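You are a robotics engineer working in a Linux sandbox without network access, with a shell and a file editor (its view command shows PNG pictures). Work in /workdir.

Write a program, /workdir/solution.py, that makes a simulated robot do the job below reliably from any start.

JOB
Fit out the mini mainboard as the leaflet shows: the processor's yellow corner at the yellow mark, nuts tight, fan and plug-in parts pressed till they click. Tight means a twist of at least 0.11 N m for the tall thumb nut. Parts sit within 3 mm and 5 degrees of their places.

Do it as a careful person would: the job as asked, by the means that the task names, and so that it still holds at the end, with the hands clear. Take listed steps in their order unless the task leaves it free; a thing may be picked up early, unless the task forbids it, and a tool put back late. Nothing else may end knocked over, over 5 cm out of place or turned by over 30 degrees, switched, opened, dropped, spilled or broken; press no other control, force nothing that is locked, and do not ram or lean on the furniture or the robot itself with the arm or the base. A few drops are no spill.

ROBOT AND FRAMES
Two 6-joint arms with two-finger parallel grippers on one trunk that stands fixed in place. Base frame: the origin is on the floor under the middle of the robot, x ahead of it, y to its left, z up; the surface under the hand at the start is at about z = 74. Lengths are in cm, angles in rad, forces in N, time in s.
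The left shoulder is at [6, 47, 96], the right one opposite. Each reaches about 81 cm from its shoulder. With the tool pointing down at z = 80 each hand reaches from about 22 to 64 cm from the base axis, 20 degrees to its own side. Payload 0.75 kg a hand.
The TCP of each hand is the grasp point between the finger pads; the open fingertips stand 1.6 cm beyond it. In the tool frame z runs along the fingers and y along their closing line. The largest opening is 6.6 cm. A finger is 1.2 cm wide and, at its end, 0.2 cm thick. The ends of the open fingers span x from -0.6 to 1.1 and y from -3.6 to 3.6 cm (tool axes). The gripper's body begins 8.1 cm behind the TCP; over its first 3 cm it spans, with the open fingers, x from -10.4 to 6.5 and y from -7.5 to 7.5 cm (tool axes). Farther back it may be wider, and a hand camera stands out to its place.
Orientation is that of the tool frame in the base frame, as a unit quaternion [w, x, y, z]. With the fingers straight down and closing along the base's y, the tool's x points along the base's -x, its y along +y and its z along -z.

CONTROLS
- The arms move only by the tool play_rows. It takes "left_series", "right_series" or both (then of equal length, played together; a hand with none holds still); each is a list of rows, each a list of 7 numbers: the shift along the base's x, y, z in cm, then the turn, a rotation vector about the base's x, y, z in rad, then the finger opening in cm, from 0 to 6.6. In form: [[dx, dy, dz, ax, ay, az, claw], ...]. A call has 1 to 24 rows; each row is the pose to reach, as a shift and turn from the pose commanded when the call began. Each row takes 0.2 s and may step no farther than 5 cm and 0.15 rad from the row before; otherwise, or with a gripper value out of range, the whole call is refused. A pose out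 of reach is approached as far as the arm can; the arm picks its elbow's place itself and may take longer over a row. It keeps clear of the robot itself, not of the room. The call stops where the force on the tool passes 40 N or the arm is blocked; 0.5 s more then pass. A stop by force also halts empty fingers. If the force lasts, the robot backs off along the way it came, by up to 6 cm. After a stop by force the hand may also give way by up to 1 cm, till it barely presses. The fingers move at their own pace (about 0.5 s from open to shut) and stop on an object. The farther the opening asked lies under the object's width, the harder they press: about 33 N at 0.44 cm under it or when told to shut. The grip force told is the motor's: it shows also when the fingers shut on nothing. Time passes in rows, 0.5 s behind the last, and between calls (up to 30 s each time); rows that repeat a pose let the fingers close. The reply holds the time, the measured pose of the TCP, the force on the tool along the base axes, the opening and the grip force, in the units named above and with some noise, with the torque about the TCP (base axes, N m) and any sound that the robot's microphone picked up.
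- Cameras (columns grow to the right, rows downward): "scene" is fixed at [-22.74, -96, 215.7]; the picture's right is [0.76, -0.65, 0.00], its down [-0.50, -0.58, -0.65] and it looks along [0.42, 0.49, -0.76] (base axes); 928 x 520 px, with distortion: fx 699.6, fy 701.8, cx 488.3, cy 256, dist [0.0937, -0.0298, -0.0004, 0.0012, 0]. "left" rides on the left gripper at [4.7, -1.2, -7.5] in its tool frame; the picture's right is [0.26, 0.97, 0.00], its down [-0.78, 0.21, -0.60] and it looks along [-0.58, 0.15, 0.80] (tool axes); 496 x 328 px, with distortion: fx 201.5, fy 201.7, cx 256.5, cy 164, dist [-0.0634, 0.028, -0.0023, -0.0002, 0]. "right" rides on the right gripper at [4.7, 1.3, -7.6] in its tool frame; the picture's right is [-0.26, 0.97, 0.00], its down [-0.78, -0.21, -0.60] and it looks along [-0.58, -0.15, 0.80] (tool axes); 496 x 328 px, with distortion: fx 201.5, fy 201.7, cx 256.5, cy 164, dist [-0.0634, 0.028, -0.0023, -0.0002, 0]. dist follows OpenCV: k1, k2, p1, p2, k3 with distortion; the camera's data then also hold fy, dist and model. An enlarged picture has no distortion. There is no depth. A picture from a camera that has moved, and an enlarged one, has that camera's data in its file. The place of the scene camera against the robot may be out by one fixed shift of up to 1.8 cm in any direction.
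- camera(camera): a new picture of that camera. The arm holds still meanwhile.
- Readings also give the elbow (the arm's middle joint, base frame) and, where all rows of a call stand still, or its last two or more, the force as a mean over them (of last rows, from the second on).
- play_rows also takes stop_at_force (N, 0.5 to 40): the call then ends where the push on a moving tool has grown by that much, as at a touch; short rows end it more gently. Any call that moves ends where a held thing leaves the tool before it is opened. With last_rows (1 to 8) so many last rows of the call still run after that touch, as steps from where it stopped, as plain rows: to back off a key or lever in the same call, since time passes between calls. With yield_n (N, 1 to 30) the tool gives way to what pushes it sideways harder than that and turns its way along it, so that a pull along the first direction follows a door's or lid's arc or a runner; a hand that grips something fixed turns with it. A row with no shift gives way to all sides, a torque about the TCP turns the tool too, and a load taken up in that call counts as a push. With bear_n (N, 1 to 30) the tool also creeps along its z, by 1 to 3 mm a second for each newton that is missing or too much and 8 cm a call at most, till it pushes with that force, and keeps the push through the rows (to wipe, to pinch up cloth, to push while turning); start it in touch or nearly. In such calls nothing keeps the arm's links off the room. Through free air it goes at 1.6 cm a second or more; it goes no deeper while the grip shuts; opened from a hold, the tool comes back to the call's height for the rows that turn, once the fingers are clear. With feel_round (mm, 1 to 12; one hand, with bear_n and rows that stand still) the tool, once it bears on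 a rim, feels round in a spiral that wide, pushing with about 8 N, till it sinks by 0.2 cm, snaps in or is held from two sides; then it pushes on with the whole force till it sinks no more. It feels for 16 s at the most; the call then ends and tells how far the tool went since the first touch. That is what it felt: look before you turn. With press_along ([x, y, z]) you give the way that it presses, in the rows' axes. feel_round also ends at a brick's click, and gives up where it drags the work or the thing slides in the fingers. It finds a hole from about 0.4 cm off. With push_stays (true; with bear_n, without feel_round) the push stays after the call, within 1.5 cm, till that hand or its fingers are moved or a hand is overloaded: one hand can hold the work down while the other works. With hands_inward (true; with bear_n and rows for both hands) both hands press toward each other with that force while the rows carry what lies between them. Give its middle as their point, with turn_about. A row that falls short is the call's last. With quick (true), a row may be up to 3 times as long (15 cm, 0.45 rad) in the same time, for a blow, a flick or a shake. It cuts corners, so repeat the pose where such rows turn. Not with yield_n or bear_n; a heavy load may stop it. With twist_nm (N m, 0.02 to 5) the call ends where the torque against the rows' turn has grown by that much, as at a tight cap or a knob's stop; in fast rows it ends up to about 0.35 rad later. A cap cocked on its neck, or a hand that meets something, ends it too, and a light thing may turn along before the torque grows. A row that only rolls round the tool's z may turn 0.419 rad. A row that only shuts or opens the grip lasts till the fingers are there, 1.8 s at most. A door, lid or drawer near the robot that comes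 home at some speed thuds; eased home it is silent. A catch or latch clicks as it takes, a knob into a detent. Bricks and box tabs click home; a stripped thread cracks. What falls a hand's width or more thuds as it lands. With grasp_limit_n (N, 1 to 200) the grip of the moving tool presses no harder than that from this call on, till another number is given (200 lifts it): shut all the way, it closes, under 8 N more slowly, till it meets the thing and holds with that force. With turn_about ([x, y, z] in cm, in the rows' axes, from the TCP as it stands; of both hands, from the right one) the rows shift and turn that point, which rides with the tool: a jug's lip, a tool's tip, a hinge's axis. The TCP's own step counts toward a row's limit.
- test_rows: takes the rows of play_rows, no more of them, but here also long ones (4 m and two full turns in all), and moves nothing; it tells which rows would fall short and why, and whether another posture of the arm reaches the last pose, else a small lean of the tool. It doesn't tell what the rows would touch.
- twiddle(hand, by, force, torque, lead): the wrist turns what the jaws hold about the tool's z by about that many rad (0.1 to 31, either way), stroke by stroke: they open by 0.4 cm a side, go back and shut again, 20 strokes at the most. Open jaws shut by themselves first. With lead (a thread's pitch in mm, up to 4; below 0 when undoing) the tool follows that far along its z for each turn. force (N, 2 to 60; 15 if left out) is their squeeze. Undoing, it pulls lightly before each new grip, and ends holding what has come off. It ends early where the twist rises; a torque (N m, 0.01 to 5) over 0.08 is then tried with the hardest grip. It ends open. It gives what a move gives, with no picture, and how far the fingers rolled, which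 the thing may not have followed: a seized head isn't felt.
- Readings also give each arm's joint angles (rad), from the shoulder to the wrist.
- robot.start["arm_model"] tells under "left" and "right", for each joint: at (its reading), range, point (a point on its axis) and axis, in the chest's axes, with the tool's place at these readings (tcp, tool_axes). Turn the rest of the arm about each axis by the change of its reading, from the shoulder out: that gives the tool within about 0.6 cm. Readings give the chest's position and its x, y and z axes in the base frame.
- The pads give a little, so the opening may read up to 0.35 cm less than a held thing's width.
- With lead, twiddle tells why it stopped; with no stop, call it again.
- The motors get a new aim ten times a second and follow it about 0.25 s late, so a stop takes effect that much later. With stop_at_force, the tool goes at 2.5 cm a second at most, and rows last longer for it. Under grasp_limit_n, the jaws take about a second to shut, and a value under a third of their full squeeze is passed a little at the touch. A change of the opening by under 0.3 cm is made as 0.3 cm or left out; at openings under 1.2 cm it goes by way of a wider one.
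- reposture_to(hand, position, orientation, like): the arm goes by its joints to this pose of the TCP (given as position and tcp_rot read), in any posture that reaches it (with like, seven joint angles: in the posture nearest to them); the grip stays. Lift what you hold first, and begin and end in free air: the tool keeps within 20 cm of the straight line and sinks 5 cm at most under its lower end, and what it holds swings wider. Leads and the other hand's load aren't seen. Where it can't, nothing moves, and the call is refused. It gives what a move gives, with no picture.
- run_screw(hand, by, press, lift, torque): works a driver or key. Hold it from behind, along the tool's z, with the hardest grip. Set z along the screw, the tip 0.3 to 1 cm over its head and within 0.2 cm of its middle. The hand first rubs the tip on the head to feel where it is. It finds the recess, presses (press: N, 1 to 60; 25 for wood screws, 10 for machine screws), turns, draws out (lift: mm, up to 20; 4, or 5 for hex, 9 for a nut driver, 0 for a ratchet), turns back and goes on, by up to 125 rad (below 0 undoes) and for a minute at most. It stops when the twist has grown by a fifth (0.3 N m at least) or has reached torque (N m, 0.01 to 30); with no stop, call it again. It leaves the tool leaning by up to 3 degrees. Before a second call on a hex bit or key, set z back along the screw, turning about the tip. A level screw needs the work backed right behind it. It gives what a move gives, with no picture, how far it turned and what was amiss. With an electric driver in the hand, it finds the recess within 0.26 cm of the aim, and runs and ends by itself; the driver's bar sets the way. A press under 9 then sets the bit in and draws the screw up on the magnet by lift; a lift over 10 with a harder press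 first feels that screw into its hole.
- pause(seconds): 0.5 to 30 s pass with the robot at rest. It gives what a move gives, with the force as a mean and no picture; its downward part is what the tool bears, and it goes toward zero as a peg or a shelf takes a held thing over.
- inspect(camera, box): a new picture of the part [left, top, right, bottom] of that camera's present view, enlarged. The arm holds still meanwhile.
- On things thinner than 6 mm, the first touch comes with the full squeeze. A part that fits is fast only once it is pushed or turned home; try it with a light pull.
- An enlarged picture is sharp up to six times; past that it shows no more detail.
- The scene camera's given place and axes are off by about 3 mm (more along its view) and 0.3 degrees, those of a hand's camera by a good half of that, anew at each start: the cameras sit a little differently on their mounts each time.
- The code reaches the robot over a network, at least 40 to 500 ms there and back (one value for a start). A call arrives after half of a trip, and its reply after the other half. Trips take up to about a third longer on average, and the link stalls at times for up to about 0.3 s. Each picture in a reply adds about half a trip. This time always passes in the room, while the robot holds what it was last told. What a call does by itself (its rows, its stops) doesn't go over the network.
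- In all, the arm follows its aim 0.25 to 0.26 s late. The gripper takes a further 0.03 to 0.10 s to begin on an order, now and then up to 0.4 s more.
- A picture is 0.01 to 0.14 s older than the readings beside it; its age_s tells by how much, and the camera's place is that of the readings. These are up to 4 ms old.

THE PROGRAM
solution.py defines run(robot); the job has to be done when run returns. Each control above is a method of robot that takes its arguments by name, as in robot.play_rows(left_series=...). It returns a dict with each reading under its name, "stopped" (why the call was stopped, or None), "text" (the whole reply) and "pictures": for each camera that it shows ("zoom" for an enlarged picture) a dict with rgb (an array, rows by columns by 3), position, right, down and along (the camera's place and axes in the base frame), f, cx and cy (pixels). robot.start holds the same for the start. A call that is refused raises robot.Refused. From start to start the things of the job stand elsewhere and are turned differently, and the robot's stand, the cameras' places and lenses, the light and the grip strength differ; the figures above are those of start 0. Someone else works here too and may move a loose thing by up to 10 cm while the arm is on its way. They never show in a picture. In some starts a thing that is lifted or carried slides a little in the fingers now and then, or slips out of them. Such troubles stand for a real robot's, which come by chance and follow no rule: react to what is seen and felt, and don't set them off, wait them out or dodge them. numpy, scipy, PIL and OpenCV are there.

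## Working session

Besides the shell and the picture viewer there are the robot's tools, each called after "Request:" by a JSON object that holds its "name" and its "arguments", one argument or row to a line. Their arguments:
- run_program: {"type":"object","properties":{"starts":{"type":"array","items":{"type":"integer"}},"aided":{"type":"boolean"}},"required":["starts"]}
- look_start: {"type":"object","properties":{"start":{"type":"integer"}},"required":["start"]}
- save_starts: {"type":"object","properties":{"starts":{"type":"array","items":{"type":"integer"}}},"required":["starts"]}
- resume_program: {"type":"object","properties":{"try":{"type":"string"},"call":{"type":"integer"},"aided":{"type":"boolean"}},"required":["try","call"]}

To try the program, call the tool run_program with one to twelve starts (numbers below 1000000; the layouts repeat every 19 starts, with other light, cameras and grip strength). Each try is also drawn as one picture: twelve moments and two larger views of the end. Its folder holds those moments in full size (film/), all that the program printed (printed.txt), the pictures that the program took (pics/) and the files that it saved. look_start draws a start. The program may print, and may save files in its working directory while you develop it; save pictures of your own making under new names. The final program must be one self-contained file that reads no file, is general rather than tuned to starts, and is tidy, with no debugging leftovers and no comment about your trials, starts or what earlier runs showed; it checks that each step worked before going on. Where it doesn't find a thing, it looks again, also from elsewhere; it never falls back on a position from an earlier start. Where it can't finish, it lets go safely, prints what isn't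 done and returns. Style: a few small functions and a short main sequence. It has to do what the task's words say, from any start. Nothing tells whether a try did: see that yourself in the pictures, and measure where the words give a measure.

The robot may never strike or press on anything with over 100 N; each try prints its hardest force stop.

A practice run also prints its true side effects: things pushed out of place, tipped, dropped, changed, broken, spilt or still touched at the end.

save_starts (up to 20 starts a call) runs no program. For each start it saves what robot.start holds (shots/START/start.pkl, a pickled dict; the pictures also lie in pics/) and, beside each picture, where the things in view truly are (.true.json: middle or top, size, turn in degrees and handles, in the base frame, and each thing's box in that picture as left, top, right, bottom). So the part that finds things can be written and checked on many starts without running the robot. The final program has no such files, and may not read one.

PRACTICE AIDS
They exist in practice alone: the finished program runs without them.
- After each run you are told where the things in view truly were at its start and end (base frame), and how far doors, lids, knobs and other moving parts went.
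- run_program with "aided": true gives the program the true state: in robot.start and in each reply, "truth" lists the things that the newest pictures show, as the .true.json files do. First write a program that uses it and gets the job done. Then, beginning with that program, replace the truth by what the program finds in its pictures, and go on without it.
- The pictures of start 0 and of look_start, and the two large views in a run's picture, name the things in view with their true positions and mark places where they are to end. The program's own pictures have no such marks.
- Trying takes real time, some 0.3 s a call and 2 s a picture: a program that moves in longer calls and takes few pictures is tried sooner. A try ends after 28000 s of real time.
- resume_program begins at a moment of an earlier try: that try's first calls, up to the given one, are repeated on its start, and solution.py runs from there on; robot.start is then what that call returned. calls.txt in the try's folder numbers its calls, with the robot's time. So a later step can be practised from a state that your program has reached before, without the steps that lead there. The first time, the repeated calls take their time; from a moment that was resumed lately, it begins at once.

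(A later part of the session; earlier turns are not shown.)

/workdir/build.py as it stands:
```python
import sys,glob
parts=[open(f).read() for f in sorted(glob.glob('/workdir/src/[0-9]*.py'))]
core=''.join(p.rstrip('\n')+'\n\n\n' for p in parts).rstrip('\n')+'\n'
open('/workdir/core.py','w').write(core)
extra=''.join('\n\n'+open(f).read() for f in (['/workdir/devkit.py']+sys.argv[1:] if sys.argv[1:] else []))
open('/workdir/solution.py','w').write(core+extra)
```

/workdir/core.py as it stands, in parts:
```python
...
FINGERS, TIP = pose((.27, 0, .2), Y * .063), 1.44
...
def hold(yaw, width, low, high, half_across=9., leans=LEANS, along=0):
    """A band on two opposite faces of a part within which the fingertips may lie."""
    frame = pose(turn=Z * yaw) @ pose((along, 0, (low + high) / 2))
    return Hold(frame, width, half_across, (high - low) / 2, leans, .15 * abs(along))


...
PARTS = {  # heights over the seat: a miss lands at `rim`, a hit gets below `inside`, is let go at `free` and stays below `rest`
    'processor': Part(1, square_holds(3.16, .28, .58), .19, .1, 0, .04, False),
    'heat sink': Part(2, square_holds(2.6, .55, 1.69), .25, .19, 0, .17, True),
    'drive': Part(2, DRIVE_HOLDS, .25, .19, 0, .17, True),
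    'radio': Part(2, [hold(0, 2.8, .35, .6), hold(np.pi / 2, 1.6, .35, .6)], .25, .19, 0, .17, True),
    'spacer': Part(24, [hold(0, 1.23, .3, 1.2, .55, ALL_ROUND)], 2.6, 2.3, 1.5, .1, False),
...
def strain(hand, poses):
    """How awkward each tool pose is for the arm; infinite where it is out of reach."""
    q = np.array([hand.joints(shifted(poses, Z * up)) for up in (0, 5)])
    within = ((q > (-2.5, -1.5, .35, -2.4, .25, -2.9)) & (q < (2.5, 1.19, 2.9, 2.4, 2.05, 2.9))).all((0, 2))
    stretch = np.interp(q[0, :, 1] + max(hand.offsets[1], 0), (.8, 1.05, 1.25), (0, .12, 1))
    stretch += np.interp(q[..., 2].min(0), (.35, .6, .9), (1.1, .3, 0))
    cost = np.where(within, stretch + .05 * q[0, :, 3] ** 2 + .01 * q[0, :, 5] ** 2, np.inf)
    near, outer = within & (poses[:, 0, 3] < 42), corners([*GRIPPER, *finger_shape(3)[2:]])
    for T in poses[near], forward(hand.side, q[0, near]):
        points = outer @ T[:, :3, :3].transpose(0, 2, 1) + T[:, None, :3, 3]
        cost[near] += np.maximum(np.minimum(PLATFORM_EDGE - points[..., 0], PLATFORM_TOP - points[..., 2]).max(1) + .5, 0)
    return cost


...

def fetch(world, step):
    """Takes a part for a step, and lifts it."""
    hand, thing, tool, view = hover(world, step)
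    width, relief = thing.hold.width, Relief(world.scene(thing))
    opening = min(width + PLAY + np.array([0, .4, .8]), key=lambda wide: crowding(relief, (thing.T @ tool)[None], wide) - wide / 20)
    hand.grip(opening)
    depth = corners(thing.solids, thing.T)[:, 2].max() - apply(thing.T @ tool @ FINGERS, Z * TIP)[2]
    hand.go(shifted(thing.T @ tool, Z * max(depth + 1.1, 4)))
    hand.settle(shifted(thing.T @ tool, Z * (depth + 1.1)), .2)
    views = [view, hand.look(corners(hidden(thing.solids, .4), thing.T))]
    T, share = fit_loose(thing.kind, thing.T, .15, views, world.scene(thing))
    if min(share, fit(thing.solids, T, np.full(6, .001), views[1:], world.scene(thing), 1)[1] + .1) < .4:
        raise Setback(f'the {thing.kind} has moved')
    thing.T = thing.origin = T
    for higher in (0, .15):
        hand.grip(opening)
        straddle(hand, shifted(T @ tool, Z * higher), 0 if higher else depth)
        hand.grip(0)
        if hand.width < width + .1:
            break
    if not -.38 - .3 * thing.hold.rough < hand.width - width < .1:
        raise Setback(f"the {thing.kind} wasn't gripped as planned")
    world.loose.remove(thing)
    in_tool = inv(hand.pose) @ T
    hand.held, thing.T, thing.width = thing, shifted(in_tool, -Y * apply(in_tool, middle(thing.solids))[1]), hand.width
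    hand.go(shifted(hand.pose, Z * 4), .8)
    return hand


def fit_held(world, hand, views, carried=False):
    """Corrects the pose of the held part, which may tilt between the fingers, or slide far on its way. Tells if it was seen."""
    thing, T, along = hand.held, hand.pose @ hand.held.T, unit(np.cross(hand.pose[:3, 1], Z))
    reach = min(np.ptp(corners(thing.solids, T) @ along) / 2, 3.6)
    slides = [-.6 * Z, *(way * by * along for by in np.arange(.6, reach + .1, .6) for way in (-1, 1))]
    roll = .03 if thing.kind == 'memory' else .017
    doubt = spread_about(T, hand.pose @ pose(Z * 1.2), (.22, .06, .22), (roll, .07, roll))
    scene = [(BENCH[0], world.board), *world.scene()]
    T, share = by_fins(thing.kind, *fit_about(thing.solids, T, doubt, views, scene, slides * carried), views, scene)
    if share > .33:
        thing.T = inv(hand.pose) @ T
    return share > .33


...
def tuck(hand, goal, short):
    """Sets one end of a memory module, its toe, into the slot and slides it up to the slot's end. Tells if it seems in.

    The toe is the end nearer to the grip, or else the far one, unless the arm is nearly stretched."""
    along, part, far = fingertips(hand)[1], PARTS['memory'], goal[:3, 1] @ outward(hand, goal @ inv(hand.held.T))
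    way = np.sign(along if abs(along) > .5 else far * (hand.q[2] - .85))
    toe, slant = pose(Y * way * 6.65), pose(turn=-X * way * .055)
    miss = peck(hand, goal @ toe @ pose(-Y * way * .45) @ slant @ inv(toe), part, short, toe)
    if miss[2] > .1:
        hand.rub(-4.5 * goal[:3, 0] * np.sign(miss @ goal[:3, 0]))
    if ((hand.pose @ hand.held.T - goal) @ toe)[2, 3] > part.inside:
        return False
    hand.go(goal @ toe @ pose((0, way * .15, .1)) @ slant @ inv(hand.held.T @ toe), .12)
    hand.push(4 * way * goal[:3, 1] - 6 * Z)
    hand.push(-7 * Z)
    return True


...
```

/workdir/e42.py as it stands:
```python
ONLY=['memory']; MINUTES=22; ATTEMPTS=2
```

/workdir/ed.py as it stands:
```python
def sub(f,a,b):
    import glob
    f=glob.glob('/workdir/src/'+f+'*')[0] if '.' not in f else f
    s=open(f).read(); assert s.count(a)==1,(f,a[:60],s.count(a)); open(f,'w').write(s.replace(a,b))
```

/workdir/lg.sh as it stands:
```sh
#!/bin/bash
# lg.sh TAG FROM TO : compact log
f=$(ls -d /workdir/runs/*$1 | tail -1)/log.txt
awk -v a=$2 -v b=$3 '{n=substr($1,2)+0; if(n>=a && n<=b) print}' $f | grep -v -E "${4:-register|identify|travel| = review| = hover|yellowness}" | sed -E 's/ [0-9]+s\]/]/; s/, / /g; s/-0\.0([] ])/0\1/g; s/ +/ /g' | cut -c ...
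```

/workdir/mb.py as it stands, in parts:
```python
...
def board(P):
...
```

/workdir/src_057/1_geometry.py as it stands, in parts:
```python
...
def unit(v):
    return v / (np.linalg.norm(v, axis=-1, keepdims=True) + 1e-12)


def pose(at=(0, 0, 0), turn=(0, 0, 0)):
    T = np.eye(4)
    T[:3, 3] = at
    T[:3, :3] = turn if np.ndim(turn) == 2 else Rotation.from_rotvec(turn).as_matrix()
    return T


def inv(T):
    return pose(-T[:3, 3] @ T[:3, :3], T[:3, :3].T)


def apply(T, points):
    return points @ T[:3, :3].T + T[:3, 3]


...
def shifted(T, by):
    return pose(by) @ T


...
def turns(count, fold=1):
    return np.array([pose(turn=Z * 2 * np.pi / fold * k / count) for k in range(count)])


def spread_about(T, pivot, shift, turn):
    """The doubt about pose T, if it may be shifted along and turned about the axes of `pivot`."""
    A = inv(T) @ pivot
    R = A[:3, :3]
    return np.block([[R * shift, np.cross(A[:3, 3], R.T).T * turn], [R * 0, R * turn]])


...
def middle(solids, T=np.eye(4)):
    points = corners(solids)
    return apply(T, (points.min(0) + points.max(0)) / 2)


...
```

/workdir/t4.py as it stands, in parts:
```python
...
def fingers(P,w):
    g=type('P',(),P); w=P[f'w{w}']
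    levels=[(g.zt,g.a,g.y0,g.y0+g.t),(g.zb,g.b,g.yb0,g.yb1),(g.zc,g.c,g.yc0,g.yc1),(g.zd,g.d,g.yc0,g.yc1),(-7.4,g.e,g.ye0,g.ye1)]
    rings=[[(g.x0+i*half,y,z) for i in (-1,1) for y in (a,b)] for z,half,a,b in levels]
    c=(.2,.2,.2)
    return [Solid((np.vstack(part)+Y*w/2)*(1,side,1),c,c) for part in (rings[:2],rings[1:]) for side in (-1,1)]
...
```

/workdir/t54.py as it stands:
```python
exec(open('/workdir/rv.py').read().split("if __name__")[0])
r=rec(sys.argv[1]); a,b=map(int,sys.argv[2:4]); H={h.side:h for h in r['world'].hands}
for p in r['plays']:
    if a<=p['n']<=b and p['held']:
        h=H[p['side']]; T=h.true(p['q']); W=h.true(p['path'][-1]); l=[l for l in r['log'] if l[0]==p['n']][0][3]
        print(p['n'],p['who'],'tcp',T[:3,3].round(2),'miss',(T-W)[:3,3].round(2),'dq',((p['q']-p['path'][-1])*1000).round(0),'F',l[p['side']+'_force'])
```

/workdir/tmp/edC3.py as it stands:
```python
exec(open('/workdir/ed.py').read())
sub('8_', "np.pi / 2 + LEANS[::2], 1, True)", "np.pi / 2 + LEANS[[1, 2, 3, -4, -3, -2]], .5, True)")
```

```bash
cd /workdir; F='register|identify|travel| = review| = hover|yellowness|settle|fit#|line_up|fingertips|tuck|straightened'; ./lg.sh 059_start59 0 9999 "$F" | grep -E 'peck|rub|push \[[^0]|push \[0 0 -7' | sed -E 's/<[^>]*>//g; s/read.*//' | head -48; python3 t54.py 059_start59 135 145;  python3 t54.py 059_start59 226 236
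```

```text
[140] peck right  0.070  -> [0.006 0.079 0.297]
[141] rub [-0.272 -4.492 0.004] moved [0.09 0.13 -0.1]
[143] push [-3.993 0.242 -6.004] moved [0.05 -0.13 -0.11] [0.65 -5.2 2.09] slant -2.8 
[144] push [0 0 -7.0] moved [0.08 0.01 -0.11] [0.72 -5.17 1.98] slant -2.5 
[157] peck right  0.072  -> [0.005 0.12 0.295]
[158] rub [-0.262 -4.492 0.001] moved [0.04 0.01 -0.15]
[160] push [-3.993 0.233 -6.003] moved [0.04 -0.16 -0.08] [0.63 -5.14 2.17] slant -2.8 
[161] push [0 0 -7.0] moved [0.06 -0.01 -0.2] [0.68 -5.13 1.97] slant -2.5 
[183] peck right  0.017  -> [0.103 0.023 0.346]
[184] rub [-0.252 -4.493 0.003] moved [0.11 0.07 -0.14]
[186] push [3.994 -0.224 -5.993] moved [0.01 0.0 0.01] [0.5 -4.96 2.04] slant 3.0 
[187] push [0 0 -7.0] moved [0.0 -0.02 -0.02] [0.5 -4.98 2.02] slant 3.1 
[232] peck right  0.070  -> [-0.079 -0.197 -0.097]
[234] push [-3.994 0.227 -6.001] moved [-0.3 -0.06 -0.22] [0.11 -7.59 1.63] slant -2.2 
[235] push [0 0 -7.0] moved [0.05 -0.08 -0.16] [0.13 -7.65 1.45] slant -1.5 
[247] peck right  0.060  -> [-0.056 -0.141 -0.106]
[249] push [-3.994 0.223 -5.999] moved [-0.15 -0.06 -0.23] [0.14 -7.58 1.61] slant -2.1 
[250] push [0 0 -7.0] moved [0.07 -0.09 -0.19] [0.19 -7.65 1.41] slant -1.8 
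[268] peck right  0.061  -> [0.104 0.016 0.458]
[269] rub [-0.253 -4.493 0.01] moved [0.04 0.16 -0.28]
[271] push [-3.994 0.225 -6.0] moved [-0.01 -0.15 -0.13] [0.48 -7.46 2.14] slant -2.9 
[272] push [0 0 -7.0] moved [0.02 0.05 -0.06] [0.5 -7.4 2.08] slant -2.8 
[299] peck right  0.052  -> [0.091 0.072 0.474]
[300] rub [-0.238 -4.494 0.008] moved [-0.03 0.12 -0.33]
[302] push [-3.994 0.212 -6.002] moved [0.02 -0.13 -0.07] [0.55 -7.41 2.18] slant -2.9 
[303] push [0 0 -7.0] moved [0.04 0.0 -0.14] [0.57 -7.39 2.03] slant -2.5 
[325] peck right  -0.012  -> [0.018 0.183 0.03]
[327] push [-3.995 0.204 -6.002] moved [0.05 -0.14 -0.09] [0.52 -7.38 2.15] slant -2.7 
[328] push [0 0 -7.0] moved [0.02 0.02 -0.03] [0.53 -7.34 2.11] slant -2.5 
[350] peck right  0.115  -> [-0.011 -0.024 0.4]
[351] rub [0.215 4.495 -0.007] moved [0.11 0.25 -0.18]
[353] push [-3.995 0.191 -6.002] moved [0.03 -0.06 -0.14] [0.59 -7.33 2.14] slant -3.1 
[354] push [0 0 -7.0] moved [0.03 -0.01 -0.03] [0.61 -7.34 2.1] slant -2.9 
[376] peck right  0.173  -> [-0.093 -0.011 0.387]
[377] rub [0.193 4.496 -0.003] moved [0.21 0.13 -0.17]
[379] push [-3.996 0.172 -6.003] moved [0.06 -0.14 -0.12] [0.69 -7.54 2.09] slant -2.9 
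[380] push [0 0 -7.0] moved [0.03 0.01 -0.06] [0.7 -7.5 2.02] slant -2.6 
[391] peck right  0.158  -> [-0.129 -0.209 -0.047]
[393] push [-3.997 0.156 -6.004] moved [-0.22 -0.05 -0.4] [0.27 -7.64 1.61] slant -2.2 
[394] push [0 0 -7.0] moved [0.02 -0.08 -0.12] [0.27 -7.71 1.47] slant -1.8 
[421] peck right  0.070  -> [-0.094 0.088 0.133]
[422] rub [-0.178 -4.496 0.001] moved [0.06 0.11 0.05]
[424] push [-3.997 0.158 -6.01] moved [0.02 -0.11 -0.06] [0.62 -7.44 2.17] slant -2.9 
[425] push [0 0 -7.0] moved [0.07 -0.07 -0.11] [0.68 -7.49 2.05] slant -2.6 
[449] peck right  0.047  -> [0.007 0.083 0.066]
[451] push [3.997 -0.149 -5.99] moved [0.0 -0.01 -0.04] [0.44 -7.16 2.07] slant 3.4 
[452] push [0 0 -7.0] moved [0.01 -0.02 -0.02] [0.44 -7.18 2.04] slant 3.6 
135 go tcp [52.15  0.93 80.04] miss [-0.03  0.09 -0.06] dq [-1.  1. -3. 11. -3. -6.] F [4.7, 6.8, -2.9]
136 peck tcp [52.14  0.99 80.11] miss [-0.04  0.15  0.02] dq [ 1. -1.  3. -2. -7.  6.] F [-0.8, -1.8, 0.2]
137 peck tcp [52.14  0.98 80.09] miss [-0.05  0.14 -0.01] dq [-0. -2.  1.  7. -7. -0.] F [-1.1, -0.8, 0.5]
138 peck tcp [52.15  0.69 79.79] miss [-0.07 -0.14 -0.3 ] dq [-2. -1.  9.  5. -4.  5.] F [-3.6, -5.1, 0.2]
139 peck tcp [52.12  0.87 80.01] miss [-0.07  0.01 -0.08] dq [-0. -1.  3.  5. -2.  4.] F [-0.4, -2.2, 0.4]
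140 peck tcp [52.29  1.02 79.39] miss [0.04 0.04 0.22] dq [-1. -2. -6.  6.  4. -5.] F [-4.5, -6.9, 4.3]
142 go tcp [51.95  0.95 79.47] miss [ 0.28 -0.07  0.24] dq [-5. -1. -5.  2. -1. -2.] F [6.6, 8.8, -1.8]
226 go tcp [51.12 -1.32 80.3 ] miss [-0.13  0.11 -0.01] dq [ 1. -2.  1.  8. -2. -6.] F [4.9, 4.9, -2.2]
227 peck tcp [51.3  -1.38 80.31] miss [ 0.05  0.05 -0.01] dq [ -3.  -3.   4.   7. -11.  -0.] F [-0.3, 0.9, 0.7]
228 peck tcp [51.07 -1.5  79.98] miss [-0.16 -0.1  -0.33] dq [ 1.  2.  6.  2. -1.  4.] F [-1.9, -2.9, 0.2]
229 peck tcp [51.32 -1.41 80.31] miss [ 0.06  0.01 -0.01] dq [-3. -2.  2.  7. -7. -1.] F [-1.9, -0.7, 0.9]
230 peck tcp [51.11 -1.53 80.02] miss [-0.12 -0.14 -0.29] dq [-0.  3.  1.  6.  5.  0.] F [-3.6, -2.7, 0.9]
231 peck tcp [51.26 -1.35 80.28] miss [ 0.    0.06 -0.04] dq [-2. -0. -1.  9. -5. -3.] F [-0.2, -0.3, 0.1]
232 peck tcp [51.29 -1.48 79.19] miss [-0.02 -0.14 -0.13] dq [-1. -0.  4.  0.  1.  2.] F [-4.6, -6.7, 1.4]
233 go tcp [50.98 -1.45 79.34] miss [ 0.25 -0.2  -0.1 ] dq [-6.  1. -0.  4. -4. -5.] F [4.1, 5.0, -2.7]
```

```bash
cd /workdir; cat > /tmp/e4.py <<'E'
exec(open('/workdir/ed.py').read())
sub('9_', '''def fetch(world, step):''', '''def clamped(thing):
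    """The held part's pose in the tool, corrected so that the gripped faces lie flat against the fingers."""
    normals = (thing.T @ turns(PARTS[thing.kind].fold) @ thing.hold.frame)[:, :3, 1]
    normal = max([*normals, *-normals], key=lambda normal: normal[1])
    T = pose(Z * TIP, np.cross(normal, Y)) @ shifted(thing.T, -Z * TIP)
    return shifted(T, -Y * middle(thing.solids, T)[1])


def fetch(world, step):''')
sub('9_', '''    in_tool = inv(hand.pose) @ T
    hand.held, thing.T, thing.width = thing, shifted(in_tool, -Y * apply(in_tool, middle(thing.solids))[1]), hand.width
''', '''    hand.held, thing.T, thing.width = thing, inv(hand.pose) @ T, hand.width
    thing.T = clamped(thing)
''')
sub('9_', '''    thing, T, along = hand.held, hand.pose @ hand.held.T, unit(np.cross(hand.pose[:3, 1], Z))
''', '''    thing, along = hand.held, unit(np.cross(hand.pose[:3, 1], Z))
    T = hand.pose @ (thing.T if hand.opening else clamped(thing))
''')
sub('9_', '''    roll = .03 if thing.kind == 'memory' else .017
    doubt = spread_about(T, hand.pose @ pose(Z * 1.2), (.22, .06, .22), (roll, .07, roll))''', '''    roll = .03 if hand.opening else .004 if thing.kind == 'memory' else .014
    doubt = spread_about(T, hand.pose @ pose(Z * 1.2), (.22, .05, .22), (roll, .07, roll))''')
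sub('9b', "far * (hand.q[2] - .85)", "far * (hand.q[2] - .62)")
sub('8_', "(q > (-2.5, -1.5, .35, -2.4, .25, -2.9)) & (q < (2.5, 1.19, 2.9, 2.4, 2.05, 2.9))", "(q > (-2.5, -1.5, .33, -2.4, .25, -2.9)) & (q < (2.5, 1.215, 2.9, 2.4, 2.05, 2.9))")
sub('8_', "    stretch += np.interp(q[..., 2].min(0), (.35, .6, .9), (1.1, .3, 0))", "    stretch += np.interp(q[0, :, 1], (1.16, 1.215), (0, 2)) + np.interp(q[..., 2].min(0), (.33, .38, .6, .9), (2.5, 1, .3, 0))")
E
python3 /tmp/e4.py; cat src/1_geometry.py | sed -n 1,75p; python3 build.py devrun.py e42.py; cat t42.py | head -20
```

```text
"""Fits out the mini mainboard: finds the parts with the hand cameras, seats them in the leaflet's order and checks each."""
from collections import namedtuple

import cv2
import numpy as np
from scipy.optimize import least_squares
from scipy.spatial import ConvexHull
from scipy.spatial.transform import Rotation

X, Y, Z = np.eye(3)
CHANCE = np.random.default_rng(0)


class Setback(Exception):
    """A step went wrong, and may be tried again after a new look."""


def unit(v):
    return v / (np.linalg.norm(v, axis=-1, keepdims=True) + 1e-12)


def pose(at=(0, 0, 0), turn=(0, 0, 0)):
    T = np.eye(4)
    T[:3, 3] = at
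    T[:3, :3] = turn if np.ndim(turn) == 2 else Rotation.from_rotvec(turn).as_matrix()
    return T


def inv(T):
    return pose(-T[:3, 3] @ T[:3, :3], T[:3, :3].T)


def apply(T, points):
    return points @ T[:3, :3].T + T[:3, 3]


def offset(A, B):
    """Shift and turn that lead from pose A to pose B, in A's axes."""
    D = inv(A) @ B
    return np.r_[D[:3, 3], Rotation.from_matrix(D[:3, :3]).as_rotvec()]


def nudged(T, d):
    return T @ pose(d[:3], d[3:6])


def shifted(T, by):
    return pose(by) @ T


def angle(A, B):
    """The angle between orientations, one or many."""
    return np.arccos(np.clip(((A[..., :3, :3] * B[..., :3, :3]).sum((-1, -2)) - 1) / 2, -1, 1))


def levelled(T, height):
    return pose([*T[:2, 3], height], Z * np.arctan2(T[1, 0], T[0, 0]))


def spin(axis, by):
    K, by = np.cross(np.eye(3), axis), np.asarray(by)[..., None, None]
    return np.eye(3) + np.sin(by) * K + (1 - np.cos(by)) * (K @ K)


def turns(count, fold=1):
    return np.array([pose(turn=Z * 2 * np.pi / fold * k / count) for k in range(count)])


def spread_about(T, pivot, shift, turn):
    """The doubt about pose T, if it may be shifted along and turned about the axes of `pivot`."""
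    A = inv(T) @ pivot
    R = A[:3, :3]
    return np.block([[R * shift, np.cross(A[:3, 3], R.T).T * turn], [R * 0, R * turn]])


exec(open('sv.py').read())
import sys, time
for n in map(int, sys.argv[1:]):
    w=undump(f'tmp/world{n}.pkl'); w.setbacks=0; out=[]
    for h in w.hands: h.q=h.wanted=h.joints(h.home)
    st=steps(w.board); w.mounted=st[:-2]; w.loose=[t for t in w.loose if t.kind in ('memory','memory rack','peg rack','stand')]
    for step in st[-2:]:
        r=Route(w,step); things=[t for t in w.loose if t.kind=='memory']; thing=min(things,key=lambda t:r.take(t)[0]); c,h,G,hd=r.take(thing)
        s=f' {h.side[0]}{np.degrees(tilt(thing.T@G)):.0f} al{hd.frame[1,3]:.1f} {c:.2f}'
        if c>1.2:
            cost=r.rate(r.relief,r.places,r.grasps,[False,False]).min(2)[:,0].reshape(2,4,-1).min(2)
            s+=' seat '+str(cost.round(2).tolist())
            for t in things:
                cost=r.rate(Relief(w.scene(t)),t.T[None],r.grasps,[False]).min(2)[:,0].reshape(2,4,-1).min(2); s+=f' rack {t.T[:2,3].round()} '+str(cost.round(2).tolist())
        w.loose.remove(thing); w.mounted.append(step); out.append(s)
    print(n%19,w.board[:2,3].round(),' |'.join(out),flush=True)
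```

```bash
cd /workdir; cp -r src src_060
python3 build.py devrun.py; python3 -c "import ast;ast.parse(open('solution.py').read())"
```

```text
(no output)
```

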